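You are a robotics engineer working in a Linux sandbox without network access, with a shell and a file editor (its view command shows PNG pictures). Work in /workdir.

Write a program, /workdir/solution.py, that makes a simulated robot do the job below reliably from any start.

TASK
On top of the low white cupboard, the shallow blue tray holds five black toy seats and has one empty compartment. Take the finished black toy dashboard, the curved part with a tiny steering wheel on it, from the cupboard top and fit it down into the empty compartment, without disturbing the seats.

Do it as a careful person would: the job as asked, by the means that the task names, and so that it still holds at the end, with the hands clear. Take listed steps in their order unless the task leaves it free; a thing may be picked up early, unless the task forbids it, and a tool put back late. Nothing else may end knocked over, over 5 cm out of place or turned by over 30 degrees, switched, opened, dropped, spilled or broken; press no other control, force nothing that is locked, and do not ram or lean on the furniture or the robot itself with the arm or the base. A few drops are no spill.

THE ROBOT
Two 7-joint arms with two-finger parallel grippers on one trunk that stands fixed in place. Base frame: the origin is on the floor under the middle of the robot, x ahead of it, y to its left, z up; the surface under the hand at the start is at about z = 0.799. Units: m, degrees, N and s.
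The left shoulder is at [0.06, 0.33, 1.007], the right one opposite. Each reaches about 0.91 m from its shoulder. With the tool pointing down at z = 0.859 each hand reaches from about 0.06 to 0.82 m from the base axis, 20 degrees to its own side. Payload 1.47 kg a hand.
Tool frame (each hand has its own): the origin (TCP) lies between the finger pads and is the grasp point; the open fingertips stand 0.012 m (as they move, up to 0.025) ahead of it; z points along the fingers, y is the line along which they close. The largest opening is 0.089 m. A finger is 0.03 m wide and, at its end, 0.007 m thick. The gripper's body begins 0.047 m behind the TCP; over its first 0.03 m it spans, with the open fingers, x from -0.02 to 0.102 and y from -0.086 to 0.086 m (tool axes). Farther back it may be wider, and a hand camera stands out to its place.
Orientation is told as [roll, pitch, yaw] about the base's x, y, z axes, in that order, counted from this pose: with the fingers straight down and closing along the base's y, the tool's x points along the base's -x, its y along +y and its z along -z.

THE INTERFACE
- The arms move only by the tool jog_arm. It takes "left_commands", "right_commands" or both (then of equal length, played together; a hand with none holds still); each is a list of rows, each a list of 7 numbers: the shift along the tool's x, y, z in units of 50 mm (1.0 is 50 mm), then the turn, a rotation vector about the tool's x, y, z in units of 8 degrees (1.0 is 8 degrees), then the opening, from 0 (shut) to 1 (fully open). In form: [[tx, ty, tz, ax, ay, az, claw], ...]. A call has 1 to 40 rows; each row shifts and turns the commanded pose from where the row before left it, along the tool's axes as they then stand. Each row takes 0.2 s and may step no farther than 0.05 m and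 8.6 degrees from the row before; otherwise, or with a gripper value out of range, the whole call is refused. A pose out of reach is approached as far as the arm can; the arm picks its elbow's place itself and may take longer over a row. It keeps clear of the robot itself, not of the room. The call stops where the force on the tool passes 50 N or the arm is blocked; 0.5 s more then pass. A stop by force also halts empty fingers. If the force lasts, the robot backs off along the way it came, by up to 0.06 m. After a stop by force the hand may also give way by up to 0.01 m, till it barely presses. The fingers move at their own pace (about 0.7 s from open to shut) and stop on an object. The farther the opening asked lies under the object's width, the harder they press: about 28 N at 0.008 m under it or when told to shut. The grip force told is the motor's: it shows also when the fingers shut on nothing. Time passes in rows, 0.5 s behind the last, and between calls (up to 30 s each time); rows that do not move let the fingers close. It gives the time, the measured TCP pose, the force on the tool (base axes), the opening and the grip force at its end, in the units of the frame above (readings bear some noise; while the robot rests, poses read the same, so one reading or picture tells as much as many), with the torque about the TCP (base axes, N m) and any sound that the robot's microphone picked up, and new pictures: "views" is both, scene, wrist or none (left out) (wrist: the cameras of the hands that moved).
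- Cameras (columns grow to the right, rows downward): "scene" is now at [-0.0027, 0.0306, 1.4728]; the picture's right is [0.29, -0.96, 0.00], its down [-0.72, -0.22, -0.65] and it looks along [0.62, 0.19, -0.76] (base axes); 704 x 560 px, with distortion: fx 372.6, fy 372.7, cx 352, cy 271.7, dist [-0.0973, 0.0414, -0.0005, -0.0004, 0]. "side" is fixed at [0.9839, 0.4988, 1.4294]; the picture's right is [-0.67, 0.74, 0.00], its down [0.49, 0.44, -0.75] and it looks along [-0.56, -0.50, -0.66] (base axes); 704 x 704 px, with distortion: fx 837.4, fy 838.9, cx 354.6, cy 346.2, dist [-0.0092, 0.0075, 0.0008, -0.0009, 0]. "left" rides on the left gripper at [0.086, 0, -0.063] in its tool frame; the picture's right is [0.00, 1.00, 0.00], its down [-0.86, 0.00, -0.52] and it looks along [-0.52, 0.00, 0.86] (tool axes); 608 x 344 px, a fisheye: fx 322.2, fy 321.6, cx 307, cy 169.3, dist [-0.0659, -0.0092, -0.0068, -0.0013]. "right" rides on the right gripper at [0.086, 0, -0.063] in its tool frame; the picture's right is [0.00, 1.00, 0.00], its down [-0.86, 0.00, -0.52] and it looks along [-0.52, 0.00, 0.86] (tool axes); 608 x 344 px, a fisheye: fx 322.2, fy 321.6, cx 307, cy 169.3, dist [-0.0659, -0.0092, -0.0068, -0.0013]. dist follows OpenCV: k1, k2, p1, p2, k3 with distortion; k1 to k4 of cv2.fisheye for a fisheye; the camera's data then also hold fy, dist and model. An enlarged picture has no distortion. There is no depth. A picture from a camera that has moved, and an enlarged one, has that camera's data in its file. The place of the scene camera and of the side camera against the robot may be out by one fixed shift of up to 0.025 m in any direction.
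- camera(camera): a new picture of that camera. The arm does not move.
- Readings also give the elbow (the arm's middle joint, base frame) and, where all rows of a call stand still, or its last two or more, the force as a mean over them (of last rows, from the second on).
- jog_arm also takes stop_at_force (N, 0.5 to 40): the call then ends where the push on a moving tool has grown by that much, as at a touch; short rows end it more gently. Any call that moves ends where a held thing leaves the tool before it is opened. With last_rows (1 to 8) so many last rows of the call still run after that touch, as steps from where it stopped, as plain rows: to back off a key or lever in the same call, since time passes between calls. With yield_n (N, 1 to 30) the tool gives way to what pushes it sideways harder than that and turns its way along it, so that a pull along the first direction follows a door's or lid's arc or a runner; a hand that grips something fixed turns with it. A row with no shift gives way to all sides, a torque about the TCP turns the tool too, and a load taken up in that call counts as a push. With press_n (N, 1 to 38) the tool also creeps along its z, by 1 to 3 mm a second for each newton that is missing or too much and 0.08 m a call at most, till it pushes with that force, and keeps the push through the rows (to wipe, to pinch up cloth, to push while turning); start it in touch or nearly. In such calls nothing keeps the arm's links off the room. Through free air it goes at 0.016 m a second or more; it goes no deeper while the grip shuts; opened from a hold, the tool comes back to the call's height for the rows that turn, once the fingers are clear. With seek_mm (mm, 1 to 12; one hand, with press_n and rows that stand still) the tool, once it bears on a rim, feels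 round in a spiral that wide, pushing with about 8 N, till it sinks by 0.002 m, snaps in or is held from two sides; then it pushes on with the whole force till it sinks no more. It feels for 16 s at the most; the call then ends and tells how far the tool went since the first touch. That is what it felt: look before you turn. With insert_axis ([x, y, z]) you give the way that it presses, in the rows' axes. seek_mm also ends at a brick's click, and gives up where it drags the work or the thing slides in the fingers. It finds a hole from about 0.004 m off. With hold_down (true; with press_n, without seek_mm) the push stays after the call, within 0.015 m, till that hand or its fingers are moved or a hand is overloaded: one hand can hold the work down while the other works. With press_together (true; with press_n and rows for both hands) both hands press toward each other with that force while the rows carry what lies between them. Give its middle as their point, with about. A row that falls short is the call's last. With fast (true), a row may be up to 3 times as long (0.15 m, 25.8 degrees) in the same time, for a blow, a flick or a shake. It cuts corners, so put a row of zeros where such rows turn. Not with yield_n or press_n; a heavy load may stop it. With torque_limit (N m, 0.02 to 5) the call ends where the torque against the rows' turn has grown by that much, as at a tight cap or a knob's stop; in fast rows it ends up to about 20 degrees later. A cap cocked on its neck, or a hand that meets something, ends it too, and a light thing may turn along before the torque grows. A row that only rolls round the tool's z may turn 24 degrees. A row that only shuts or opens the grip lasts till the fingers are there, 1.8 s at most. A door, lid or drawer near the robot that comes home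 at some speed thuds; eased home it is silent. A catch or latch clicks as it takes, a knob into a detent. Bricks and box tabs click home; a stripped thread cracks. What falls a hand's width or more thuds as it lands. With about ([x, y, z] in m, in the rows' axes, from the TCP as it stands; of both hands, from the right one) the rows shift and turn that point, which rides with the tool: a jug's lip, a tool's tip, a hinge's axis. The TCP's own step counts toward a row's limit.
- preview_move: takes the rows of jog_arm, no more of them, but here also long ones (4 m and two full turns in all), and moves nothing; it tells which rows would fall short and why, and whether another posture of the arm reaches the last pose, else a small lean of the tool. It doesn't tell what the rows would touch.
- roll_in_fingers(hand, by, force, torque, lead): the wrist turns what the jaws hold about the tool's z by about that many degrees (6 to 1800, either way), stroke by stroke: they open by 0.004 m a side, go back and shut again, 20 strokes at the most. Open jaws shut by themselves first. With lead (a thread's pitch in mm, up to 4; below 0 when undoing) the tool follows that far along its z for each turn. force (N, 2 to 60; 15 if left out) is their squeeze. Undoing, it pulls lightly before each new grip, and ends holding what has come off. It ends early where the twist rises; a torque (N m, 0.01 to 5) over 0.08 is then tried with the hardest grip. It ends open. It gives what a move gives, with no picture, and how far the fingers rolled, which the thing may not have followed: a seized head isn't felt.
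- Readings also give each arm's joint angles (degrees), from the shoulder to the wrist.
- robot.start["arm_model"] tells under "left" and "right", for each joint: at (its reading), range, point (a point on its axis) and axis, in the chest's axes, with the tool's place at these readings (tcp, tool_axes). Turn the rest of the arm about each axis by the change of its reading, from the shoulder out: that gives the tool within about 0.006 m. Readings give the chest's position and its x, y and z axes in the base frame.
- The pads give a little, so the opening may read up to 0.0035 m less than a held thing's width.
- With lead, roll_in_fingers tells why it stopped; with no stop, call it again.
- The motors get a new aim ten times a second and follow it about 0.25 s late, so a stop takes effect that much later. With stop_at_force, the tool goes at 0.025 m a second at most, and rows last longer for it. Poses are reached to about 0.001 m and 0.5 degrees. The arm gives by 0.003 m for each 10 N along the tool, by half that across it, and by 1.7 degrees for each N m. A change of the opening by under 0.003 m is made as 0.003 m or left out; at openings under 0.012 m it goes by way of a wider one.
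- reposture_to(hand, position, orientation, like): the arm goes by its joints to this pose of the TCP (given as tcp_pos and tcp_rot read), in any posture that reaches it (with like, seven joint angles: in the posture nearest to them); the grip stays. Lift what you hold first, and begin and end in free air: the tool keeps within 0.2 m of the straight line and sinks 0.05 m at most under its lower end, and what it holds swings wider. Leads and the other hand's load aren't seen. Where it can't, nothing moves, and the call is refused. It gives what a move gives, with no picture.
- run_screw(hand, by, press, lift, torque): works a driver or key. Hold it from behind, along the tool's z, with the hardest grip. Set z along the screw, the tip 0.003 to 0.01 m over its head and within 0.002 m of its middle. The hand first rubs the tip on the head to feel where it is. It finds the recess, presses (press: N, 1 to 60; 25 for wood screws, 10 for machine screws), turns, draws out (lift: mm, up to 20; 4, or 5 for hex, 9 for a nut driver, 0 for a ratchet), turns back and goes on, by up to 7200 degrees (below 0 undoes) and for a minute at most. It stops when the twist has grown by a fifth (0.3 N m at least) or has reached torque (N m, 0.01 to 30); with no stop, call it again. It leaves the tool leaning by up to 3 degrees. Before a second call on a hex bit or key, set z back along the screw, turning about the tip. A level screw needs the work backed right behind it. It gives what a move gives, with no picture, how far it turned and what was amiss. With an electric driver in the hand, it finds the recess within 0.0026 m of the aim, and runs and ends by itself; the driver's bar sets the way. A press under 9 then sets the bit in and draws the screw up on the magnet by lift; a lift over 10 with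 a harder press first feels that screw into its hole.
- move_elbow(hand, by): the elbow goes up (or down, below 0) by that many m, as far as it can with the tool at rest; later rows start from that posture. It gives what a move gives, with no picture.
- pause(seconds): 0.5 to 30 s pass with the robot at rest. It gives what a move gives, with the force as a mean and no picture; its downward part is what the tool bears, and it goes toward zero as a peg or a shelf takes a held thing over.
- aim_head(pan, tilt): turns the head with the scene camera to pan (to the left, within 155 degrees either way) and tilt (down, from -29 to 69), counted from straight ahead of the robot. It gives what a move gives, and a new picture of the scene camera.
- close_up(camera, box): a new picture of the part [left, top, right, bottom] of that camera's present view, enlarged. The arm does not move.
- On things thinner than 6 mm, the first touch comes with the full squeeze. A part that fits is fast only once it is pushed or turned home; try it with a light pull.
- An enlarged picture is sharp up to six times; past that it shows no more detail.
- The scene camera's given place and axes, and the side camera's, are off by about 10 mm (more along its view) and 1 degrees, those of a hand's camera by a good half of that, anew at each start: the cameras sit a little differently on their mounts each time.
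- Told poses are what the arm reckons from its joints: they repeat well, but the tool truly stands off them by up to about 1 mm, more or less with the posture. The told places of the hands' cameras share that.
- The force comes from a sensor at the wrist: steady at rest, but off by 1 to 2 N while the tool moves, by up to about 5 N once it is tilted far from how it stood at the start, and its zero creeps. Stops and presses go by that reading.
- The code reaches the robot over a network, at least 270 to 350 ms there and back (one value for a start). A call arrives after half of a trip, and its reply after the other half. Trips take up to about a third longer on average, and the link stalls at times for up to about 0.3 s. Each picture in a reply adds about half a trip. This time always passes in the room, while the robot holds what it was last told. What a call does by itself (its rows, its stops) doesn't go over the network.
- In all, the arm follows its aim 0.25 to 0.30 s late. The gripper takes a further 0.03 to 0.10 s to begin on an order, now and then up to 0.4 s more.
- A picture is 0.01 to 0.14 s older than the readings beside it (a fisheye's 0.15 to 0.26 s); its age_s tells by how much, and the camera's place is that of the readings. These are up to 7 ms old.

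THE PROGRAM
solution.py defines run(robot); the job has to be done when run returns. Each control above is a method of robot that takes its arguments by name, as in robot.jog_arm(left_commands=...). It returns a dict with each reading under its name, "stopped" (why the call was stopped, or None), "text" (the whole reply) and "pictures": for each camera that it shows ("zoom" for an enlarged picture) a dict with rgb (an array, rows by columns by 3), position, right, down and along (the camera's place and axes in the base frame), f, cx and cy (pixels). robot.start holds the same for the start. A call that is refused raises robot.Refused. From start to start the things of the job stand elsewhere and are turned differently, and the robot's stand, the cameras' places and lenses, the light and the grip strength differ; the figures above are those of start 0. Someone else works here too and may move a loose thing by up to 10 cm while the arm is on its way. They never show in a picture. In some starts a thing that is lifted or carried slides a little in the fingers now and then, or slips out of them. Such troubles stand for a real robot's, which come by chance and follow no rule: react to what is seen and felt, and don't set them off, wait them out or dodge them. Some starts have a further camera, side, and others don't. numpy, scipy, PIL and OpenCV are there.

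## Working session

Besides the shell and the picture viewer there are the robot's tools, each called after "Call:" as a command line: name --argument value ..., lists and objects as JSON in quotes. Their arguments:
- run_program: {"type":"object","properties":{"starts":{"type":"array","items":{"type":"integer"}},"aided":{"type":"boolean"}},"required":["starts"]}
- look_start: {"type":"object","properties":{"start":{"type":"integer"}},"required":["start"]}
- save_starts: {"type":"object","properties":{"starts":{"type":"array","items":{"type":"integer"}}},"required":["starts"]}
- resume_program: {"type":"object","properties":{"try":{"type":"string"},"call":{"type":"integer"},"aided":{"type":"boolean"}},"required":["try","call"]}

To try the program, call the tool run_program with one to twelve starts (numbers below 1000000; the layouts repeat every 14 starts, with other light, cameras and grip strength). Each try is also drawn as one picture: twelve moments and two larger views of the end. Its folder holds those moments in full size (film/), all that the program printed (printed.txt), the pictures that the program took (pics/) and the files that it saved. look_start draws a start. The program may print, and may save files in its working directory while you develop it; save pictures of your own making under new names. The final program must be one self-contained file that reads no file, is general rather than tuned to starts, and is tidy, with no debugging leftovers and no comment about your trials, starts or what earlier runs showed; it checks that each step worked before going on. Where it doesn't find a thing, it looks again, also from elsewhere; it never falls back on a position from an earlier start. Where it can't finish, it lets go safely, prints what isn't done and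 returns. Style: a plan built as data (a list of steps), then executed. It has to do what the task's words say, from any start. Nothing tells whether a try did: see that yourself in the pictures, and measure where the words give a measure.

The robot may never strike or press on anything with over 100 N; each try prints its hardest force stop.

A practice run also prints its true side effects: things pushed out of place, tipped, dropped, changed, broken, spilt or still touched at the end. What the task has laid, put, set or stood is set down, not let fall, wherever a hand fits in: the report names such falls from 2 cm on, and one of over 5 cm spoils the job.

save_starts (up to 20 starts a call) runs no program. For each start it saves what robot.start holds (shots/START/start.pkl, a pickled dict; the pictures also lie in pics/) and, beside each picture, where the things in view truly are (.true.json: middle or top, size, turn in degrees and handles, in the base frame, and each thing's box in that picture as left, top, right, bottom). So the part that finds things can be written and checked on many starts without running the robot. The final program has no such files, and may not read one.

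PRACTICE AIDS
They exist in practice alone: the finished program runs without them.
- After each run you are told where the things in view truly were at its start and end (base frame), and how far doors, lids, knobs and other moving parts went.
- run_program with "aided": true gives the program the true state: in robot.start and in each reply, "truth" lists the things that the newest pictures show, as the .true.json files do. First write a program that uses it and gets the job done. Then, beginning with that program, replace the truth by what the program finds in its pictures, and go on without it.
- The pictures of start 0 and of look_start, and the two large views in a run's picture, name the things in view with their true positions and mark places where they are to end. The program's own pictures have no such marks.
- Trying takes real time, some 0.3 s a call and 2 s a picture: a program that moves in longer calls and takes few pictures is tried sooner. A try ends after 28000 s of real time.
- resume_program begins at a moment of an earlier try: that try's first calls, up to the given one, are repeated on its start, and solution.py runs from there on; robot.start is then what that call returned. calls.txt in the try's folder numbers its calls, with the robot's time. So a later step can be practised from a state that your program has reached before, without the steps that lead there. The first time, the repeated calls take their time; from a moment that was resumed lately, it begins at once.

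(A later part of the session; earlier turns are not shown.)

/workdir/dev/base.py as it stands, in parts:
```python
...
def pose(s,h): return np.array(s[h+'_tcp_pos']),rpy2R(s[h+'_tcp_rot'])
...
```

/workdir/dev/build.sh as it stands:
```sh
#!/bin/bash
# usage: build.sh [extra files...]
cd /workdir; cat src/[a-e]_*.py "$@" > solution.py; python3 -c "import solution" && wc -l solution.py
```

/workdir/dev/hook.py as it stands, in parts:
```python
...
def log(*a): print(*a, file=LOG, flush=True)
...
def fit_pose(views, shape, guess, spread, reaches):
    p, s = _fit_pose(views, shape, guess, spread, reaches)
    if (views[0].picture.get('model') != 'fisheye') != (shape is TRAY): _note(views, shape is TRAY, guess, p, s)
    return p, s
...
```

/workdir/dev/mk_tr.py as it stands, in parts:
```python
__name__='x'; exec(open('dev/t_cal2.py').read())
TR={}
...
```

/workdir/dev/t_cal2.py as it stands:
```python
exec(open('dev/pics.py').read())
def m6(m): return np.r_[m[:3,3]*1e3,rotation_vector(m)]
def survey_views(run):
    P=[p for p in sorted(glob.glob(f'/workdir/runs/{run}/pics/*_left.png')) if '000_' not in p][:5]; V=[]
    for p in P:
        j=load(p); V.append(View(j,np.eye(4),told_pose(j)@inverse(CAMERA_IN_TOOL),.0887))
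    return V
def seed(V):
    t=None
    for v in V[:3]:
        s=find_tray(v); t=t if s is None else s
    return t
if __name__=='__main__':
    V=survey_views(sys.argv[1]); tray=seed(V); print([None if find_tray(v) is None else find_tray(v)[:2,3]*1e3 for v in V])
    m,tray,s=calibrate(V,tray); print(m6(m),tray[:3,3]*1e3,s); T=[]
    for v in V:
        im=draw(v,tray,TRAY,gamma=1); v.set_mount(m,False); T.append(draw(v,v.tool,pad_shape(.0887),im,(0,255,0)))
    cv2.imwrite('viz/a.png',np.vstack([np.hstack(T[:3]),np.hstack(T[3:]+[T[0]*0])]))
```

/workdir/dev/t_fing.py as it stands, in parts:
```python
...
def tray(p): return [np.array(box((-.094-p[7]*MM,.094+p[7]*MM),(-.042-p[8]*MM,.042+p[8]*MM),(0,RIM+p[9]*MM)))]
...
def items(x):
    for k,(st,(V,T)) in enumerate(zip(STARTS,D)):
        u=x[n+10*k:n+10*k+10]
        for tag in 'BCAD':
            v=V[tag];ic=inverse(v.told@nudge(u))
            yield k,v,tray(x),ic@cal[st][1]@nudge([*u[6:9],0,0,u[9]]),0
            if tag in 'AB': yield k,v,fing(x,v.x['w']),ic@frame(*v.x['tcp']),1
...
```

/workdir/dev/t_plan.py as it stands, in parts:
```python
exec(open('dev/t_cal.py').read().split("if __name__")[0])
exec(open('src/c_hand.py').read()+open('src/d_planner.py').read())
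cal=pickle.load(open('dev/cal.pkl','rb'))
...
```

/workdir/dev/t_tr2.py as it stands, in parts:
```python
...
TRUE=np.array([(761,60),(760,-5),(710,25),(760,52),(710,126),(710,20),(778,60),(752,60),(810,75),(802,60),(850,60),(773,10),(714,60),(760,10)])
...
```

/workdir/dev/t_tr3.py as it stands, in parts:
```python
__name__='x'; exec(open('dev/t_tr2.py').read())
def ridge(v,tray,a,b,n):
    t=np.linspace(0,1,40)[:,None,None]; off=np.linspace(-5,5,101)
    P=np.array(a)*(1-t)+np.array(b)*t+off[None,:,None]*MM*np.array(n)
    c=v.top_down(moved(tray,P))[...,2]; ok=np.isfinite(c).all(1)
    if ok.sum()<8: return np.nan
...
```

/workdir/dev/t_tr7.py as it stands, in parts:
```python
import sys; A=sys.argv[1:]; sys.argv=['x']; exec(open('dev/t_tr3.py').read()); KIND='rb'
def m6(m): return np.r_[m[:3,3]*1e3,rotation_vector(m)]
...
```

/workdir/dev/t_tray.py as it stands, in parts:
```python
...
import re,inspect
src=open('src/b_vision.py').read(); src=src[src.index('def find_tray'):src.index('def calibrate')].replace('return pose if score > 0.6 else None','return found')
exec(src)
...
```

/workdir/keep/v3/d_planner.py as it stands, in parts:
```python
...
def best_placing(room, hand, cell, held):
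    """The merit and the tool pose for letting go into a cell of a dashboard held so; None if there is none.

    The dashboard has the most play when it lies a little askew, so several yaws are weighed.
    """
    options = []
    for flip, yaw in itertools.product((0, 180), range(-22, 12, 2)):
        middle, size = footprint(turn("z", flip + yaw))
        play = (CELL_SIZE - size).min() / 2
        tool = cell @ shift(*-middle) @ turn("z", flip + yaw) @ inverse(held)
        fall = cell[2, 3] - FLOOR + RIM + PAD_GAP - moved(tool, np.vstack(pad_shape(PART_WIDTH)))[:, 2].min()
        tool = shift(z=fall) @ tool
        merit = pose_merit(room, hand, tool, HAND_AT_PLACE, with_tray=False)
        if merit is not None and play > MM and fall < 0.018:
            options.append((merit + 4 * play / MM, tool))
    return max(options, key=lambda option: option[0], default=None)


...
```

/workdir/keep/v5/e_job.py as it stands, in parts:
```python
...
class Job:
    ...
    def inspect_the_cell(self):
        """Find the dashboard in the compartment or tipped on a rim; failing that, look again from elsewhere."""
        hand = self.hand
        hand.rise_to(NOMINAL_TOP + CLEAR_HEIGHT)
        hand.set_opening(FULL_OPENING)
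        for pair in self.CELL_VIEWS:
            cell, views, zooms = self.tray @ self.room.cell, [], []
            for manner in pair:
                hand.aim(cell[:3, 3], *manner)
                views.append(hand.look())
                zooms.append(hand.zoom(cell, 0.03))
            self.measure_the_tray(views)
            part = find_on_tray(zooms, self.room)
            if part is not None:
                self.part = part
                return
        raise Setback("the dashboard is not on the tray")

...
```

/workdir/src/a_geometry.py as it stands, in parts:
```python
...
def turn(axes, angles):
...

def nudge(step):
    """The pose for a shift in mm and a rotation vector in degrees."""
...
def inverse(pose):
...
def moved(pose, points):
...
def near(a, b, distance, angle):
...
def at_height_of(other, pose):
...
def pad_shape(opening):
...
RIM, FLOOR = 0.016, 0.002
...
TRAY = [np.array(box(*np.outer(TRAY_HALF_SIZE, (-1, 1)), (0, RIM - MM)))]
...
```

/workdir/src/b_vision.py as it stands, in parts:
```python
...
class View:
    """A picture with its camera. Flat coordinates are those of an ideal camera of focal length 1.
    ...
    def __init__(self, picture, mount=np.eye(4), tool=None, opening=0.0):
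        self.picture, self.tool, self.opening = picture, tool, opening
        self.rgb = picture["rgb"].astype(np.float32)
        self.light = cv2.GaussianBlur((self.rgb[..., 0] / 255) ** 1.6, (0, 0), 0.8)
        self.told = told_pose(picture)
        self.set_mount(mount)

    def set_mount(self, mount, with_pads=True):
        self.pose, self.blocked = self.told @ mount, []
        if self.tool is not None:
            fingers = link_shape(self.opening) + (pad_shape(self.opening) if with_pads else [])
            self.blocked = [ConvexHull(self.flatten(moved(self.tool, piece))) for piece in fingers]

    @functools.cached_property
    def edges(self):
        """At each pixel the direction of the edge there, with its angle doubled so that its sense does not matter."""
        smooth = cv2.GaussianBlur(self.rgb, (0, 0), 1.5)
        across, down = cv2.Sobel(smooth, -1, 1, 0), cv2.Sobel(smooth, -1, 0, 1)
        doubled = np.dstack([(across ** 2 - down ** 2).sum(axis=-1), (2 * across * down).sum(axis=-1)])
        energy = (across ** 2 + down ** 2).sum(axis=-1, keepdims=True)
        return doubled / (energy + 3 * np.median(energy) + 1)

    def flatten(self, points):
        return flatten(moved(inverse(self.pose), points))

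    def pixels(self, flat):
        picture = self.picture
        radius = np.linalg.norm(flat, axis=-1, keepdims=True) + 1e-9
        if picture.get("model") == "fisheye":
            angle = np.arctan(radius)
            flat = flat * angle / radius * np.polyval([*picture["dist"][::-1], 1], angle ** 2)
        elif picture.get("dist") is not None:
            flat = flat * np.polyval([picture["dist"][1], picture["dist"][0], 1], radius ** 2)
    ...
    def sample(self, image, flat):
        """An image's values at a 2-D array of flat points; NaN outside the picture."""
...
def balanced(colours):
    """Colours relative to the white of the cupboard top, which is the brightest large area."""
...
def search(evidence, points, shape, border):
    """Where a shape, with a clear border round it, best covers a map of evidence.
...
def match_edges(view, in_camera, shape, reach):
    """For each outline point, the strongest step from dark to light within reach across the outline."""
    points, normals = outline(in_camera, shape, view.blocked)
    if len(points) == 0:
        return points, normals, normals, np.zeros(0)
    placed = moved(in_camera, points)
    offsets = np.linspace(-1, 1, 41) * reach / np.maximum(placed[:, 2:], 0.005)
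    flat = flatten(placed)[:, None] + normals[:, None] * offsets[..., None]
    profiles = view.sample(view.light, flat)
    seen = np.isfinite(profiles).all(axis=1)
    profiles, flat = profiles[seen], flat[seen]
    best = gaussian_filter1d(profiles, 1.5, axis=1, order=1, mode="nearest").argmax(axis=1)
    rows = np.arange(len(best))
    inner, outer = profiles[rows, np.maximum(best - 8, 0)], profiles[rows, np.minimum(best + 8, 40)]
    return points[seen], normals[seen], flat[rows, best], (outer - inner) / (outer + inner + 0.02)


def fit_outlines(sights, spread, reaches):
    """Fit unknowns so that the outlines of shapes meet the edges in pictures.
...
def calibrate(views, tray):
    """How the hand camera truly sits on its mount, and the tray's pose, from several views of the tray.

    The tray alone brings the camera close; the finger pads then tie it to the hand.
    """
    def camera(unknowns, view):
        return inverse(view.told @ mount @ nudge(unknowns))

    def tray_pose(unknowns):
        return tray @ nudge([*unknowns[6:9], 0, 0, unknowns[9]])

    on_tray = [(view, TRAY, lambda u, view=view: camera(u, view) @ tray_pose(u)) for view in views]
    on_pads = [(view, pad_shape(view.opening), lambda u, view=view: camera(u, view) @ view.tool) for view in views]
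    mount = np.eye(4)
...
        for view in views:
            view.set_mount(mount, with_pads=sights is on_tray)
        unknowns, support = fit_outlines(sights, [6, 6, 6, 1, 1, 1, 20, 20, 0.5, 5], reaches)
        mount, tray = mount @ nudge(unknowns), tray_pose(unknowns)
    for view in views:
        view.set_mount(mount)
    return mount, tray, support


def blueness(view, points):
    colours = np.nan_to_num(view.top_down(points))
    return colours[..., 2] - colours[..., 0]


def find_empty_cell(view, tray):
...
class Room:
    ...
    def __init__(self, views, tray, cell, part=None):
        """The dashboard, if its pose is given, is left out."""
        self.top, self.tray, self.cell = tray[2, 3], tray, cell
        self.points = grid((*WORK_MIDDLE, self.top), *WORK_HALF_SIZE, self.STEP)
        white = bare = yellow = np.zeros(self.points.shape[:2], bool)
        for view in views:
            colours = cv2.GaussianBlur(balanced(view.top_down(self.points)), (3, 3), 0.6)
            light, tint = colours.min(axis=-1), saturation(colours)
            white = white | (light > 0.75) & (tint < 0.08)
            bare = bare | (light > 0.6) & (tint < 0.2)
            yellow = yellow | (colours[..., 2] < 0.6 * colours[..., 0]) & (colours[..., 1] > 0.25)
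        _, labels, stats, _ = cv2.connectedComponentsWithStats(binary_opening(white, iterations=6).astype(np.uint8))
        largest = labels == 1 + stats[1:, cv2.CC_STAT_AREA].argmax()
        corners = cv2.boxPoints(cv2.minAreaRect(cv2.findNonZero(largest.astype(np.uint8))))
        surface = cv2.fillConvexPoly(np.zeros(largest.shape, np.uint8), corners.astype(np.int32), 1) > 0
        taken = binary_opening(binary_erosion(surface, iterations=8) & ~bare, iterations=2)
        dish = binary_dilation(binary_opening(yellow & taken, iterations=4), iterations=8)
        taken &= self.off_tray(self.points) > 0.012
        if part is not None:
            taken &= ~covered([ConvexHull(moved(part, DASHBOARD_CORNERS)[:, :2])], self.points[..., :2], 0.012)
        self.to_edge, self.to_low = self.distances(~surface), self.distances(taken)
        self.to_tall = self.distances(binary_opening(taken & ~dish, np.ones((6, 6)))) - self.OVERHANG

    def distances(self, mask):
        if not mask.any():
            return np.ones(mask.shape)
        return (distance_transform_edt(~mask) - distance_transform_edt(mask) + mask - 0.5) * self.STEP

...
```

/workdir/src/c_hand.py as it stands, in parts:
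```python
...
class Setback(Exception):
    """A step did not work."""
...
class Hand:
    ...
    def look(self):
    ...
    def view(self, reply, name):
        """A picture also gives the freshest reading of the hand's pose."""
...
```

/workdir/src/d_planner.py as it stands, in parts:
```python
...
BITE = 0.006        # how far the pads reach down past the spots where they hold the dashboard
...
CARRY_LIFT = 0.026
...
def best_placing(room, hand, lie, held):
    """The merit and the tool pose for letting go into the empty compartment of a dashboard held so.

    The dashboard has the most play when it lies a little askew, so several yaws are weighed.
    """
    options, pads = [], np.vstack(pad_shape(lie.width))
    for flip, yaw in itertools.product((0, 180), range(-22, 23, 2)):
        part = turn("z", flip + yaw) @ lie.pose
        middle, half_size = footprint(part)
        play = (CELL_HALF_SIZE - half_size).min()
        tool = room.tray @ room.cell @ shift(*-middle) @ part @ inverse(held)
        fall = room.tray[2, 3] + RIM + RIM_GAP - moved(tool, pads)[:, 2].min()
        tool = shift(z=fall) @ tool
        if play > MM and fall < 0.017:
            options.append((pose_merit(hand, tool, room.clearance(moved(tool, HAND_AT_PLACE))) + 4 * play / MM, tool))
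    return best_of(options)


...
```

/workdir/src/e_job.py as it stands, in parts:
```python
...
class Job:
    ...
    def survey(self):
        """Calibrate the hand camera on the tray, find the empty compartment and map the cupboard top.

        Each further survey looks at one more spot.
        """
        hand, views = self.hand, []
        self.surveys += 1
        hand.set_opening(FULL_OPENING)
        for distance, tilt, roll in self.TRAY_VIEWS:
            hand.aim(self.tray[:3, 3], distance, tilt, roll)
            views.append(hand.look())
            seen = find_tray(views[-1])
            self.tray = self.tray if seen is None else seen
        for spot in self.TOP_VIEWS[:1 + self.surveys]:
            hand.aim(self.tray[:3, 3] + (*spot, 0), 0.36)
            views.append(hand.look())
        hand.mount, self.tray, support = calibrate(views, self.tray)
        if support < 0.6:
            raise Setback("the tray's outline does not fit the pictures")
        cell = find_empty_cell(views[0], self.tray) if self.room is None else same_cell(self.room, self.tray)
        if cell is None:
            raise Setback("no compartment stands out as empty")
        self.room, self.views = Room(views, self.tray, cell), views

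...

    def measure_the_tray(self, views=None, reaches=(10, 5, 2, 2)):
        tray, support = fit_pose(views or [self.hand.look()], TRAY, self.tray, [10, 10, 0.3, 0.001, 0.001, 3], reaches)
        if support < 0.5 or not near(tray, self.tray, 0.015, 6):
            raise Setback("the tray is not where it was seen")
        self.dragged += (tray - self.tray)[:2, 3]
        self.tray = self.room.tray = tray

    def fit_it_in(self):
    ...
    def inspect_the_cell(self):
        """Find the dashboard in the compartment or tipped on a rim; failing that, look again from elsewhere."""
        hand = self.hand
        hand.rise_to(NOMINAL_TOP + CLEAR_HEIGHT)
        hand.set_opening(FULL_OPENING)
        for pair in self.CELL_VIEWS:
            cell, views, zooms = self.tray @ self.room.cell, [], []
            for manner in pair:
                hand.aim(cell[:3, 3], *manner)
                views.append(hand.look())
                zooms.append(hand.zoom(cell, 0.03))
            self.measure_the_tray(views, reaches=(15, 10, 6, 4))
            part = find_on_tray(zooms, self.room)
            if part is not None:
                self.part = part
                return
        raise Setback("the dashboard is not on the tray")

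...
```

Call:
run_program --starts '[67,122,100,104,112,64,123,116,121,63]' --aided true

```text
start 67: the program ran to its end; ended at 106 s after 63 calls; force stops 0; side effects: none; picture: runs/033_start67/film.png
truly, at the start (base frame, m): finished toy dashboard middle [0.545, 0.099, 0.804], turned -118.0 degrees; front right cell of the blue packing tray top [0.752, -0.052, 0.802], turned -90.0 degrees; parts bin middle [0.69, -0.25, 0.862], turned -93.0 degrees; toy rear seat middle [0.753, 0.014, 0.809], turned -90.0 degrees; toy rear seat middle [0.794, -0.048, 0.809], turned -90.0 degrees; blue packing tray middle [0.773, 0.01, 0.808], turned -90.0 degrees; toy rear seat middle [0.753, 0.076, 0.809], turned -90.0 degrees; toy rear seat middle [0.794, 0.014, 0.809], turned -90.0 degrees; yellow weighing dish middle [0.663, 0.27, 0.81], turned -86.0 degrees
truly, at the end (base frame, m): finished toy dashboard middle [0.753, -0.055, 0.806], turned -89.0 degrees; front right cell of the blue packing tray top [0.752, -0.054, 0.802], turned -90.0 degrees; toy rear seat middle [0.794, -0.05, 0.809], turned -90.0 degrees; toy rear seat middle [0.753, 0.012, 0.809], turned -90.0 degrees; blue packing tray middle [0.773, 0.008, 0.808], turned -90.0 degrees; toy rear seat middle [0.794, 0.012, 0.809], turned -90.0 degrees; toy rear seat middle [0.753, 0.074, 0.809], turned -90.0 degrees; toy rear seat middle [0.794, 0.074, 0.809], turned -90.0 degrees; parts bin middle [0.69, -0.25, 0.862], turned -93.0 degrees; tape dispenser middle [0.79, 0.27, 0.836], turned -80.0 degrees; yellow weighing dish middle [0.663, 0.27, 0.81], turned -86.0 degrees
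truly, parts that move: left supply cupboard door turns from 0 (shut) to 108 (open) degrees: 0 at the start, 0 to 0 on the way, 0 at the end
FEEL [[839.4, 0.1], [839.4, 0.3], [838.7, 1.2]] gap -0.4
Done: the dashboard lies in the compartment.

start 122: the program ran to its end; ended at 114 s after 69 calls; force stops 0; side effects: none; picture: runs/033_start122/film.png
truly, at the start (base frame, m): finished toy dashboard middle [0.58, 0.162, 0.804], turned -64.0 degrees; front right cell of the blue packing tray top [0.829, -0.002, 0.802], turned -90.0 degrees; parts bin middle [0.74, -0.2, 0.862], turned -93.0 degrees
truly, at the end (base frame, m): finished toy dashboard middle [0.829, -0.002, 0.806], turned -105.0 degrees; front right cell of the blue packing tray top [0.828, 0.001, 0.802], turned -90.0 degrees; toy rear seat middle [0.87, 0.005, 0.809], turned -90.0 degrees; toy rear seat middle [0.829, 0.067, 0.809], turned -90.0 degrees; blue packing tray middle [0.849, 0.063, 0.808], turned -90.0 degrees; toy rear seat middle [0.87, 0.067, 0.809], turned -90.0 degrees; toy rear seat middle [0.829, 0.129, 0.809], turned -90.0 degrees; toy rear seat middle [0.87, 0.129, 0.809], turned -90.0 degrees; parts bin middle [0.74, -0.2, 0.862], turned -93.0 degrees; tape dispenser middle [0.84, 0.32, 0.836], turned -80.0 degrees; yellow weighing dish middle [0.74, 0.32, 0.81], turned -86.0 degrees
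truly, parts that move: left supply cupboard door turns from 0 (shut) to 108 (open) degrees: 0 at the start, 0 to 0 on the way, 0 at the end
FEEL [[839.7, 0.3], [839.7, 0.2], [839.3, 2.0]] gap -1.2
Done: the dashboard lies in the compartment.

start 100: the program ran to its end; ended at 98 s after 57 calls; force stops 0; side effects: none; picture: runs/033_start100/film.png
truly, at the start (base frame, m): finished toy dashboard middle [0.533, 0.043, 0.804], turned -55.0 degrees; front right cell of the blue packing tray top [0.689, -0.037, 0.802], turned -90.0 degrees; yellow weighing dish middle [0.6, 0.285, 0.81], turned -86.0 degrees; parts bin middle [0.69, -0.2, 0.862], turned -93.0 degrees; toy rear seat middle [0.69, 0.091, 0.809], turned -90.0 degrees; toy rear seat middle [0.69, 0.029, 0.809], turned -90.0 degrees; toy rear seat middle [0.731, 0.091, 0.809], turned -90.0 degrees; blue packing tray middle [0.71, 0.025, 0.808], turned -90.0 degrees; toy rear seat middle [0.731, 0.029, 0.809], turned -90.0 degrees; toy rear seat middle [0.731, -0.033, 0.809], turned -90.0 degrees; tape dispenser middle [0.79, 0.32, 0.836], turned -80.0 degrees
truly, at the end (base frame, m): finished toy dashboard middle [0.689, -0.037, 0.806], turned -107.0 degrees; front right cell of the blue packing tray top [0.689, -0.033, 0.802], turned -90.0 degrees; toy rear seat middle [0.731, -0.029, 0.809], turned -90.0 degrees; toy rear seat middle [0.69, 0.033, 0.809], turned -90.0 degrees; blue packing tray middle [0.71, 0.029, 0.808], turned -90.0 degrees; toy rear seat middle [0.731, 0.033, 0.809], turned -90.0 degrees; toy rear seat middle [0.69, 0.095, 0.809], turned -90.0 degrees; toy rear seat middle [0.731, 0.095, 0.809], turned -90.0 degrees; parts bin middle [0.69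, -0.2, 0.862], turned -93.0 degrees; yellow weighing dish middle [0.6, 0.285, 0.81], turned -86.0 degrees; tape dispenser middle [0.79, 0.32, 0.836], turned -80.0 degrees
truly, parts that move: right supply cupboard door turns from 0 (shut) to 108 (open) degrees: 0 at the start, 0 to 0 on the way, 0 at the end; left supply cupboard door turns from 0 (shut) to 108 (open) degrees: 0 at the start, 0 to 0 on the way, 0 at the end
FEEL [[843.4, 0.7], [843.4, 0.8], [843.0, 2.6]] gap 1.0
Done: the dashboard lies in the compartment.

start 104: the program ran to its end; ended at 98 s after 57 calls; force stops 0; side effects: none; picture: runs/033_start104/film.png
truly, at the start (base frame, m): finished toy dashboard middle [0.606, 0.187, 0.804], turned 129.0 degrees; front right cell of the blue packing tray top [0.757, -0.002, 0.802], turned -90.0 degrees; yellow weighing dish middle [0.668, 0.32, 0.81], turned -86.0 degrees; parts bin middle [0.69, -0.2, 0.862], turned -93.0 degrees; toy rear seat middle [0.758, 0.126, 0.809], turned -90.0 degrees
truly, at the end (base frame, m): finished toy dashboard middle [0.756, -0.001, 0.806], turned 90.0 degrees; front right cell of the blue packing tray top [0.757, -0.001, 0.802], turned -90.0 degrees; toy rear seat middle [0.799, 0.003, 0.809], turned -90.0 degrees; toy rear seat middle [0.758, 0.065, 0.809], turned -90.0 degrees; blue packing tray middle [0.778, 0.061, 0.808], turned -90.0 degrees; toy rear seat middle [0.799, 0.065, 0.809], turned -90.0 degrees; toy rear seat middle [0.758, 0.127, 0.809], turned -90.0 degrees; toy rear seat middle [0.799, 0.127, 0.809], turned -90.0 degrees; parts bin middle [0.69, -0.2, 0.862], turned -93.0 degrees; tape dispenser middle [0.79, 0.32, 0.836], turned -80.0 degrees;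 yellow weighing dish middle [0.668, 0.32, 0.81], turned -86.0 degrees
truly, parts that move: left supply cupboard door turns from 0 (shut) to 108 (open) degrees: 0 at the start, 0 to 0 on the way, 0 at the end
FEEL [[844.3, 0.0], [844.3, 0.0], [843.9, 1.8]] gap 0.9
Done: the dashboard lies in the compartment.

start 112: the program ran to its end; ended at 101 s after 60 calls; force stops 0; side effects: none; picture: runs/033_start112/film.png
truly, at the start (base frame, m): finished toy dashboard middle [0.665, 0.235, 0.804], turned 151.0 degrees; front right cell of the blue packing tray top [0.74, -0.002, 0.802], turned -90.0 degrees; parts bin middle [0.69, -0.2, 0.862], turned -93.0 degrees; yellow weighing dish middle [0.651, 0.32, 0.81], turned -86.0 degrees; toy rear seat middle [0.741, 0.064, 0.809], turned -90.0 degrees; toy rear seat middle [0.782, 0.002, 0.809], turned -90.0 degrees; blue packing tray middle [0.761, 0.06, 0.808], turned -90.0 degrees; toy rear seat middle [0.741, 0.126, 0.809], turned -90.0 degrees; toy rear seat middle [0.782, 0.064, 0.809], turned -90.0 degrees
truly, at the end (base frame, m): finished toy dashboard middle [0.74, -0.003, 0.806], turned 90.0 degrees; front right cell of the blue packing tray top [0.739, -0.005, 0.802], turned -90.0 degrees; toy rear seat middle [0.781, -0.001, 0.809], turned -90.0 degrees; toy rear seat middle [0.74, 0.061, 0.809], turned -90.0 degrees; blue packing tray middle [0.76, 0.057, 0.808], turned -90.0 degrees; toy rear seat middle [0.781, 0.061, 0.809], turned -90.0 degrees; toy rear seat middle [0.74, 0.123, 0.809], turned -90.0 degrees; toy rear seat middle [0.781, 0.123, 0.809], turned -90.0 degrees; parts bin middle [0.69, -0.2, 0.862], turned -93.0 degrees; tape dispenser middle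 [0.79, 0.32, 0.836], turned -80.0 degrees; yellow weighing dish middle [0.651, 0.32, 0.81], turned -86.0 degrees
truly, parts that move: left supply cupboard door turns from 0 (shut) to 108 (open) degrees: 0 at the start, 0 to 0 on the way, 0 at the end
FEEL [[842.2, 0.1], [841.3, 0.5], [841.0, 2.5]] gap 0.4
Done: the dashboard lies in the compartment.

start 64: the program ran to its end; ended at 106 s after 66 calls; force stops 0; side effects: none; picture: runs/033_start64/film.png
truly, at the start (base frame, m): finished toy dashboard middle [0.732, 0.072, 0.804], turned -110.0 degrees; front right cell of the blue packing tray top [0.789, 0.013, 0.802], turned -90.0 degrees; yellow weighing dish middle [0.7, 0.335, 0.81], turned -86.0 degrees; toy rear seat middle [0.79, 0.141, 0.809], turned -90.0 degrees; parts bin middle [0.79, -0.25, 0.862], turned -93.0 degrees; toy rear seat middle [0.79, 0.079, 0.809], turned -90.0 degrees; blue packing tray middle [0.81, 0.075, 0.808], turned -90.0 degrees
truly, at the end (base frame, m): finished toy dashboard middle [0.789, 0.015, 0.806], turned -90.0 degrees; front right cell of the blue packing tray top [0.788, 0.017, 0.802], turned -90.0 degrees; toy rear seat middle [0.829, 0.021, 0.809], turned -90.0 degrees; toy rear seat middle [0.789, 0.083, 0.809], turned -90.0 degrees; blue packing tray middle [0.809, 0.079, 0.808], turned -90.0 degrees; toy rear seat middle [0.83, 0.083, 0.809], turned -90.0 degrees; toy rear seat middle [0.789, 0.145, 0.809], turned -90.0 degrees; toy rear seat middle [0.83, 0.145, 0.809], turned -90.0 degrees; parts bin middle [0.79, -0.25, 0.862], turned -93.0 degrees; tape dispenser middle [0.89, 0.27, 0.836], turned -80.0 degrees; yellow weighing dish middle [0.7, 0.335, 0.81],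 turned -86.0 degrees
truly, parts that move: left supply cupboard door turns from 0 (shut) to 108 (open) degrees: 0 at the start, 0 to 0 on the way, 0 at the end
FEEL [[842.3, 0.5], [842.3, 0.2], [841.5, 2.7]] gap -1.0
Done: the dashboard lies in the compartment.

start 123: the program ran to its end; ended at 102 s after 63 calls; force stops 0; side effects: none; picture: runs/033_start123/film.png
truly, at the start (base frame, m): finished toy dashboard middle [0.545, 0.099, 0.804], turned -118.0 degrees; front right cell of the blue packing tray top [0.752, -0.052, 0.802], turned -90.0 degrees; parts bin middle [0.69, -0.25, 0.862], turned -93.0 degrees; toy rear seat middle [0.753, 0.014, 0.809], turned -90.0 degrees; toy rear seat middle [0.794, -0.048, 0.809], turned -90.0 degrees; yellow weighing dish middle [0.663, 0.27, 0.81], turned -86.0 degrees; blue packing tray middle [0.773, 0.01, 0.808], turned -90.0 degrees
truly, at the end (base frame, m): finished toy dashboard middle [0.752, -0.05, 0.806], turned -90.0 degrees; front right cell of the blue packing tray top [0.752, -0.05, 0.802], turned -90.0 degrees; toy rear seat middle [0.793, -0.046, 0.809], turned -90.0 degrees; toy rear seat middle [0.752, 0.016, 0.809], turned -90.0 degrees; blue packing tray middle [0.772, 0.012, 0.808], turned -90.0 degrees; toy rear seat middle [0.794, 0.016, 0.809], turned -90.0 degrees; toy rear seat middle [0.753, 0.078, 0.809], turned -90.0 degrees; toy rear seat middle [0.794, 0.078, 0.809], turned -90.0 degrees; parts bin middle [0.69, -0.25, 0.862], turned -93.0 degrees; tape dispenser middle [0.79, 0.27, 0.836], turned -80.0 degrees; yellow weighing dish middle [0.663, 0.27, 0.81], turned -86.0 degrees
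truly, parts that move: left supply cupboard door turns from 0 (shut) to 108 (open) degrees: 0 at the start, 0 to 0 on the way, 0 at the end
FEEL [[842.0, 0.5], [842.0, 0.6], [841.9, 2.5]] gap 0.4
Done: the dashboard lies in the compartment.

start 116: the program ran to its end; ended at 112 s after 66 calls; force stops 0; side effects: none; picture: runs/033_start116/film.png
truly, at the start (base frame, m): finished toy dashboard middle [0.584, 0.19, 0.804], turned 52.0 degrees; front right cell of the blue packing tray top [0.689, 0.064, 0.802], turned -90.0 degrees; parts bin middle [0.69, -0.2, 0.862], turned -93.0 degrees; toy rear seat middle [0.69, 0.13, 0.809], turned -90.0 degrees; toy rear seat middle [0.731, 0.068, 0.809], turned -90.0 degrees; yellow weighing dish middle [0.6, 0.386, 0.81], turned -86.0 degrees; blue packing tray middle [0.71, 0.126, 0.808], turned -90.0 degrees; toy rear seat middle [0.731, 0.13, 0.809], turned -90.0 degrees; toy rear seat middle [0.69, 0.192, 0.809], turned -90.0 degrees; toy rear seat middle [0.731, 0.192, 0.809], turned -90.0 degrees
truly, at the end (base frame, m): finished toy dashboard middle [0.688, 0.062, 0.806], turned 90.0 degrees; front right cell of the blue packing tray top [0.688, 0.061, 0.802], turned -90.0 degrees; toy rear seat middle [0.73, 0.065, 0.809], turned -90.0 degrees; toy rear seat middle [0.689, 0.127, 0.809], turned -90.0 degrees; blue packing tray middle [0.709, 0.123, 0.808], turned -90.0 degrees; toy rear seat middle [0.73, 0.127, 0.809], turned -90.0 degrees; toy rear seat middle [0.689, 0.189, 0.809], turned -90.0 degrees; toy rear seat middle [0.73, 0.189, 0.809], turned -90.0 degrees; parts bin middle [0.69, -0.2, 0.862], turned -93.0 degrees; tape dispenser middle [0.79, 0.32,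 0.836], turned -80.0 degrees; yellow weighing dish middle [0.6, 0.386, 0.81], turned -86.0 degrees
truly, parts that move: left supply cupboard door turns from 0 (shut) to 108 (open) degrees: 0 at the start, 0 to 0 on the way, 0 at the end
FEEL [[842.6, -0.1], [842.6, 0.0], [842.1, 1.6]] gap -0.4
Done: the dashboard lies in the compartment.

start 121: the program ran to its end; ended at 105 s after 63 calls; force stops 0; side effects: none; picture: runs/033_start121/film.png
truly, at the start (base frame, m): finished toy dashboard middle [0.619, 0.207, 0.804], turned 82.0 degrees; front right cell of the blue packing tray top [0.781, -0.002, 0.802], turned -90.0 degrees; parts bin middle [0.69, -0.2, 0.862], turned -93.0 degrees; yellow weighing dish middle [0.692, 0.32, 0.81], turned -86.0 degrees
truly, at the end (base frame, m): finished toy dashboard middle [0.781, -0.004, 0.806], turned 90.0 degrees; front right cell of the blue packing tray top [0.781, -0.005, 0.802], turned -90.0 degrees; toy rear seat middle [0.822, -0.001, 0.809], turned -90.0 degrees; toy rear seat middle [0.781, 0.061, 0.809], turned -90.0 degrees; blue packing tray middle [0.801, 0.057, 0.808], turned -90.0 degrees; toy rear seat middle [0.822, 0.061, 0.809], turned -90.0 degrees; toy rear seat middle [0.781, 0.123, 0.809], turned -90.0 degrees; toy rear seat middle [0.822, 0.123, 0.809], turned -90.0 degrees; parts bin middle [0.69, -0.2, 0.862], turned -93.0 degrees; tape dispenser middle [0.79, 0.32, 0.836], turned -80.0 degrees; yellow weighing dish middle [0.692, 0.32, 0.81], turned -86.0 degrees
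truly, parts that move: left supply cupboard door turns from 0 (shut) to 108 (open) degrees: 0 at the start, 0 to 0 on the way, 0 at the end
FEEL [[843.2, 0.3], [843.2, 0.2], [842.7, 1.8]] gap -0.1
Done: the dashboard lies in the compartment.

start 63: the program ran to its end; ended at 96 s after 60 calls; force stops 0; side effects: none; picture: runs/033_start63/film.png
truly, at the start (base frame, m): finished toy dashboard middle [0.68, 0.228, 0.804], turned 50.0 degrees; front right cell of the blue packing tray top [0.731, -0.002, 0.802], turned -90.0 degrees; parts bin middle [0.69, -0.2, 0.862], turned -93.0 degrees; yellow weighing dish middle [0.642, 0.32, 0.81], turned -86.0 degrees; toy rear seat middle [0.732, 0.064, 0.809], turned -90.0 degrees; toy rear seat middle [0.773, 0.002, 0.809], turned -90.0 degrees; blue packing tray middle [0.752, 0.06, 0.808], turned -90.0 degrees; toy rear seat middle [0.773, 0.064, 0.809], turned -90.0 degrees; toy rear seat middle [0.732, 0.126, 0.809], turned -90.0 degrees
truly, at the end (base frame, m): finished toy dashboard middle [0.731, -0.001, 0.806], turned 90.0 degrees; front right cell of the blue packing tray top [0.73, 0.001, 0.802], turned -90.0 degrees; toy rear seat middle [0.772, 0.005, 0.809], turned -90.0 degrees; toy rear seat middle [0.731, 0.067, 0.809], turned -90.0 degrees; blue packing tray middle [0.751, 0.063, 0.808], turned -90.0 degrees; toy rear seat middle [0.772, 0.067, 0.809], turned -90.0 degrees; toy rear seat middle [0.732, 0.129, 0.809], turned -90.0 degrees; toy rear seat middle [0.773, 0.129, 0.809], turned -90.0 degrees; parts bin middle [0.69, -0.2, 0.862], turned -93.0 degrees; tape dispenser middle [0.79, 0.32, 0.836], turned -80.0 degrees; yellow weighing dish middle [0.642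, 0.32, 0.81], turned -86.0 degrees
truly, parts that move: left supply cupboard door turns from 0 (shut) to 108 (open) degrees: 0 at the start, 0 to 0 on the way, 0 at the end
FEEL [[844.5, -0.1], [843.5, 0.0], [843.0, 1.6]] gap 0.5
Done: the dashboard lies in the compartment.
```

```bash
cd /workdir; cat > dev/t_tr8.py <<'E'
import sys; A=sys.argv[1:]; sys.argv=['x']; exec(open('dev/t_tr3.py').read()); __name__='x'
src=open('dev/t_cal2.py').read(); exec(src[src.index('def m6'):src.index("if __name__")]); import json
def load(p):
    j=json.load(open(p[:-4]+'.json')); j['rgb']=cv2.imread(p)[...,::-1].copy(); return j
for KIND in A:
  R={}
  for run in sorted(glob.glob('runs/033*')):
    V=survey_views(run[5:]); m0,tray0,sup=calibrate(V,seed(V)); F=pickle.load(open(run+'/feel.pkl','rb')); p,_,tool,op=F['view']
    for v in V: v.set_mount(m0,False)
    u,sp=fit_outlines([(v,pad_shape(v.opening),lambda u,v=v: inverse(v.pose@nudge(u))@v.tool) for v in V],[6,6,6,1,1,1],[4,3,2,1.5,1])
    for name,m in (('joint',m0),('pads',m0@nudge(u))):
      for zs in (.3,3):
        v=View(p,m,tool,op); tray=tray0
        for k in range(2): tray,s=fit_pose([v],TRAY,tray,[10,10,zs,.001,.001,3],(10,5,3,2,2))
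        T=tray if tray[1,0]>0 else tray@turn('z',180)
        R.setdefault((name,zs),[]).append([(moved(tool,np.vstack(pad_shape(op)))[:,2].min()-tray[2,3]-RIM)*1e3+F['R'][-1][1]*.22,ridge(v,T,(-.031,-.04,RIM),(-.031,.04,RIM),(1,0,0)),s])
  for k,r in R.items():
    r=np.array(r); print(KIND,k,'gap %.2f+-%.2f'%(r[:,0].mean(),r[:,0].std()),r[:,0].round(1),'ridge',r[:,1].round(1),'s %.2f'%r[:,2].min())
E
(python3 dev/t_tr8.py old rb > /tmp/a0 &  python3 dev/t_tr8.py rb3 ratio > /tmp/a1; wait); cat /tmp/a0 /tmp/a1 | sed -E 's/ +/ /g'
```

```text
old ('joint', 0.3) gap 0.44+-0.88 [ 1.3 1.8 0.9 0.3 0.5 -1.3 0.9 0.7 -0.6 -0.2] ridge [ 0.1 0.2 0.6 0.4 -0.6 1.9 0.2 0.3 0.9 3.5] s 0.71
old ('joint', 3) gap 0.76+-0.76 [ 1.2 1. 0.8 0.3 -0.1 0.7 1. 0.7 -0.4 2.5] ridge [0.1 0.8 0.8 0.4 0. 0.2 0.3 0.3 0.7 1.3] s 0.92
old ('pads', 0.3) gap 0.63+-0.96 [ 1.1 1.8 1.2 0.8 1.2 -1.7 1. 1. -0. -0.1] ridge [0. 0.5 1.2 0.6 0.4 3.1 0.5 0.5 1.4 1.9] s 0.61
old ('pads', 3) gap 1.07+-0.21 [0.9 1.2 1.5 1. 1.1 1.1 1. 0.9 0.7 1.2] ridge [0.1 1. 0.9 0.4 0.4 0.4 0.4 0.6 0.8 0.7] s 0.92
rb ('joint', 0.3) gap 1.14+-0.67 [2.1 2.3 1.6 0.7 0.6 0.3 1.3 1.4 0.2 0.9] ridge [ 0.2 0.5 0.7 0.2 -0.1 0.5 0. 0.1 0.7 3.3] s 0.78
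rb ('joint', 3) gap 1.34+-0.88 [1.9 1.9 1.3 0.7 0.3 1.1 1.3 1.3 0.2 3.4] ridge [0.2 0.7 0.8 0.2 0. 0.2 0.1 0.1 0.7 0.7] s 0.92
rb ('pads', 0.3) gap 1.32+-0.60 [1.6 2.3 1.9 1.3 1.5 0.1 1.4 1.5 0.8 0.7] ridge [0.1 0.7 0.9 0.3 0.2 1.2 0.2 0.3 1.3 1.3] s 0.83
rb ('pads', 3) gap 1.48+-0.18 [1.2 1.9 1.7 1.3 1.4 1.5 1.4 1.4 1.4 1.6] ridge [0.2 0.8 0.9 0.3 0.2 0.2 0.2 0.3 0.8 0.5] s 0.94
rb3 ('joint', 0.3) gap 1.00+-0.65 [1.7 2.2 1.5 0.7 0.5 0.2 1.3 1.1 0.2 0.7] ridge [ 0. 0.3 0.6 0.1 -0.2 0.6 -0.1 -0.1 0.4 3.3] s 0.77
rb3 ('joint', 3) gap 1.25+-0.85 [1.5 1.8 1.4 0.7 0.2 1. 1.3 1.1 0.2 3.3] ridge [ 0. 0.5 0.7 0.1 -0.2 0. -0.1 -0.1 0.5 0.7] s 0.93
rb3 ('pads', 0.3) gap 1.18+-0.69 [ 1.5 2.2 1.8 1.3 1.3 -0.4 1.3 1.3 0.8 0.6] ridge [0.1 0.5 0.7 0.2 0. 1.8 0. 0. 1. 1.3] s 0.77
rb3 ('pads', 3) gap 1.47+-0.22 [1.3 1.8 1.8 1.4 1.3 1.6 1.3 1.3 1.3 1.6] ridge [0.1 0.6 0.7 0.3 0. 0.3 0. 0.1 0.6 0.4] s 0.96
ratio ('joint', 0.3) gap 1.55+-0.67 [2.3 2.7 2.3 1.2 0.8 0.8 1.5 1.8 0.7 1.5] ridge [0.4 0.8 1.2 0.7 0.4 1.5 0.4 0.6 1. 3.4] s 0.83
ratio ('joint', 3) gap 1.33+-0.78 [1.5 1.7 1. 1. 0.4 1.6 1.4 1.6 0.1 3.1] ridge [0.4 1.6 2.4 0.7 0.5 0.8 0.5 0.6 1.6 1.7] s 0.87
ratio ('pads', 0.3) gap 1.66+-0.64 [2.4 2.7 2.3 1.4 1.7 0.8 1.6 1.9 1. 0.8] ridge [0.4 0.9 1.3 0.7 0.7 1.9 0.6 0.8 1.9 2. ] s 0.77
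ratio ('pads', 3) gap 1.39+-0.29 [1.3 1.6 0.9 1.3 1.4 1.9 1.4 1.6 0.9 1.5] ridge [0.5 1.6 2.7 0.8 0.9 0.9 0.6 0.8 2.1 1.1] s 0.87
```

```bash
cd /workdir; python3 - <<'E'
def sub(f,a,b):
    s=open(f).read(); assert s.count(a)==1,(f,a,s.count(a)); open(f,'w').write(s.replace(a,b))
B='src/b_vision.py'; J='src/e_job.py'
sub(B,'''    The tray alone brings the camera close; the finger pads then tie it to the hand.
''','''    The tray alone brings the camera close. The finger pads have the last word, as they tie it to the hand.
''')
sub(B,'''    for sights, reaches in ((on_tray, [30, 20, 12, 8, 5]), (on_tray + on_pads, [10, 8, 6, 4, 3, 3])):
''','''    stages = (on_tray, [30, 20, 12, 8, 5]), (on_tray + on_pads, [10, 8, 6, 4, 3, 3]), (on_pads, [4, 3, 2, 1.5, 1])
    for sights, reaches in stages:
''')
sub(B,"unknowns, support = fit_outlines(sights, [6, 6, 6, 1, 1, 1, 20, 20, 0.5, 5], reaches)","unknowns = fit_outlines(sights, [6, 6, 6, 1, 1, 1, 20, 20, 0.5, 5], reaches)[0]")
sub(B,'''    return mount, tray, support

''','''    return mount, tray


def fit_tray(views, guess, reaches):
    """Refine the level tray's pose. Its height is left free, as the hand is not quite where it is told to be."""
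    return fit_pose(views, TRAY, guess, [10, 10, 3, 0.001, 0.001, 3], reaches)

''')
sub(B,"self.top, self.tray, self.cell = tray[2, 3], tray, cell","self.tray, self.cell = tray, cell")
sub(B,'''    def distances(self, mask):''','''    @property
    def top(self):
        return self.tray[2, 3]

    def distances(self, mask):''')
E
cat > dev/t_tr9.py <<'E'
import sys; A=sys.argv[1:]; sys.argv=['x']; exec(open('dev/t_tr3.py').read())
for KIND in A:
    E=[]
    for s in S:
        V=[View(*v) for v in s['survey']]; m,tray=calibrate(V,s['seed']); t=np.r_[TRUE[s['n']%14],800]
        tray,sup=fit_tray(V,tray,(10,6,4,4)); row=[*(tray[:3,3]*1e3-t),sup]
        for p,_,tool,op in s['near']:
            v=View(p,m,tool,op); tray,sup=fit_tray([v],tray,(10,5,3,2,2)); T=tray if tray[1,0]>0 else tray@turn('z',180)
            row+=[tray[2,3]*1e3-800,ridge(v,T,(-.031,-.04,RIM),(-.031,.04,RIM),(1,0,0)),ridge(v,T,(-.09,0,RIM),(-.03,0,RIM),(0,1,0)),sup]
        E.append(row)
    E=np.array(E); print(KIND,'xyz s | z r1 r2 s | z r1 r2 s\n mean',np.nanmean(E,0),'\n std ',np.nanstd(E,0),'\n min ',np.nanmin(E,0),'\n max ',np.nanmax(E,0),'dz',np.std(E[:,4]-E[:,8]),flush=True)
E
(python3 dev/t_tr9.py old > /tmp/a0 &  python3 dev/t_tr9.py rb rb3 > /tmp/a1; wait); cat /tmp/a0 /tmp/a1
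```

```text
old xyz s | z r1 r2 s | z r1 r2 s
 mean [ 0.22 -0.54 -0.51  0.98 -0.46  0.39  0.34  0.99 -0.07  0.53  0.09  0.95] 
 std  [0.97 0.81 0.75 0.04 0.89 0.14 0.11 0.01 0.95 0.28 0.14 0.02] 
 min  [-2.08 -2.64 -2.88  0.78 -3.53  0.1   0.1   0.95 -3.43  0.   -0.2   0.89] 
 max  [2.73 0.99 1.24 1.   1.26 0.7  0.6  1.   1.53 1.4  0.3  1.  ] dz 0.2736654465128424
rb xyz s | z r1 r2 s | z r1 r2 s
 mean [ 0.59 -0.59 -1.08  0.97 -0.81  0.35  0.4   0.97 -0.47  0.39  0.07  0.97] 
 std  [0.95 0.84 0.74 0.04 0.88 0.14 0.14 0.04 0.92 0.19 0.14 0.02] 
 min  [-1.6  -2.75 -3.47  0.76 -3.89  0.    0.1   0.86 -3.84 -0.1  -0.2   0.92] 
 max  [2.9  1.05 0.38 1.   0.48 0.7  0.8  1.   0.89 0.8  0.3  1.  ] dz 0.2664725734130779
rb3 xyz s | z r1 r2 s | z r1 r2 s
 mean [ 0.57 -0.51 -0.87  0.97 -0.8   0.29  0.54  0.95 -0.42  0.27  0.06  0.98] 
 std  [0.98 0.85 0.72 0.04 0.89 0.14 0.2  0.07 0.94 0.19 0.13 0.02] 
 min  [-1.76 -2.61 -3.34  0.76 -3.8  -0.1   0.3   0.75 -3.91 -0.2  -0.2   0.91] 
 max  [3.04 1.04 0.44 1.   0.41 0.5  1.1  1.   0.89 0.7  0.3  1.  ] dz 0.3053343720704787
```

```bash
cd /workdir; python3 - <<'E'
def sub(f,a,b):
    s=open(f).read(); assert s.count(a)==1,(f,a,s.count(a)); open(f,'w').write(s.replace(a,b))
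B='src/b_vision.py'; J='src/e_job.py'; D='src/d_planner.py'
sub(B,'''        self.light = cv2.GaussianBlur((self.rgb[..., 0] / 255) ** 1.6, (0, 0), 0.8)
''','')
sub(B,'''    @functools.cached_property
    def edges(self):''','''    @functools.cached_property
    def light(self):
        return cv2.GaussianBlur((self.rgb[..., 0] / 255) ** 1.6, (0, 0), 0.8)

    @functools.cached_property
    def warm_light(self):
        """A brightness in which blue counts as dark, so that the tray stands out from its own shadow."""
        colours = balanced(self.rgb)
        return cv2.GaussianBlur(np.clip(2 * colours[..., 0] - colours[..., 2] + 0.15, 0, 2), (0, 0), 0.8)

    @functools.cached_property
    def edges(self):''')
sub(B,"profiles = view.sample(view.light, flat)","profiles = view.sample(view.warm_light if shape is TRAY else view.light, flat)")
sub(B,"def fit_tray(views, guess, reaches):","def fit_tray(views, guess):")
sub(B,'''    return fit_pose(views, TRAY, guess, [10, 10, 3, 0.001, 0.001, 3], reaches)''','''    reaches = [10, 5, 3, 2, 2] if len(views) == 1 else [15, 10, 6, 4, 4]
    return fit_pose(views, TRAY, guess, [10, 10, 3, 0.001, 0.001, 3], reaches)''')
sub(J,'''        hand.mount, self.tray, support = calibrate(views, self.tray)
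        if support < 0.6:''','''        hand.mount, self.tray = calibrate(views, self.tray)
        self.tray, support = fit_tray(views, self.tray)
        if support < 0.55:''')
sub(J,'''    def measure_the_tray(self, views=None, reaches=(10, 5, 2, 2)):
        tray, support = fit_pose(views or [self.hand.look()], TRAY, self.tray, [10, 10, 0.3, 0.001, 0.001, 3], reaches)
        if support < 0.5 or not near(tray, self.tray, 0.015, 6):
            raise Setback("the tray is not where it was seen")
        self.dragged += (tray - self.tray)[:2, 3]
        self.tray = self.room.tray = tray
''','''    def measure_the_tray(self, far_views=None):
        """From a fresh look close by, or from some views farther off, which do not tell its height as well."""
        tray, support = fit_tray(far_views or [self.hand.look()], self.tray)
        if support < 0.6 or not near(tray, self.tray, 0.015, 6):
            raise Setback("the tray is not where it was seen")
        self.dragged += (tray - self.tray)[:2, 3]
        self.tray = self.room.tray = at_height_of(self.tray, tray) if far_views else tray
''')
sub(J,"self.measure_the_tray(views, reaches=(15, 10, 6, 4))","self.measure_the_tray(views)")
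sub(D,"RIM_GAP = 0.0014    # from the pads to the tray's rim as they let go","RIM_GAP = 0.0024    # from the pads' outline to the tray's rim as they let go")
sub(D,"fall < 0.017","fall < 0.018")
E
dev/build.sh dev/hook.py; grep -h "fit faint" runs/03[012]*/log.txt | grep -B0 "" | awk '{print $3}' | sort | uniq -c | head -12; python3 - <<'E'
import glob,re
S=[]
for f in glob.glob('/workdir/runs/03[012]*/log.txt')+glob.glob('/workdir/runs/019*/log.txt'):
    L=open(f).read().split('\n')
    S+=[(float(re.search(r's=(\S+)',a)[1]),f[14:26]) for a,b in zip(L,L[1:]) if 'off placing' in b]
print(sorted(S)[:12],len(S))
E
```

```text
1245 solution.py
      1 s=0.38
      1 s=0.40
      1 s=0.43
      1 s=0.45
      1 s=0.46
      1 s=0.47
      6 s=0.48
      2 s=0.49
      5 s=0.50
      8 s=0.51
      5 s=0.52
      4 s=0.53
[(0.38, '032_start127'), (0.4, '032_start127'), (0.45, '030_start108'), (0.46, '019_start50/'), (0.47, '032_start117'), (0.48, '032_start117'), (0.51, '019_start60/'), (0.51, '030_start106'), (0.51, '031_start114'), (0.51, '031_start114'), (0.51, '032_start123'), (0.52, '019_start60/')] 85
```

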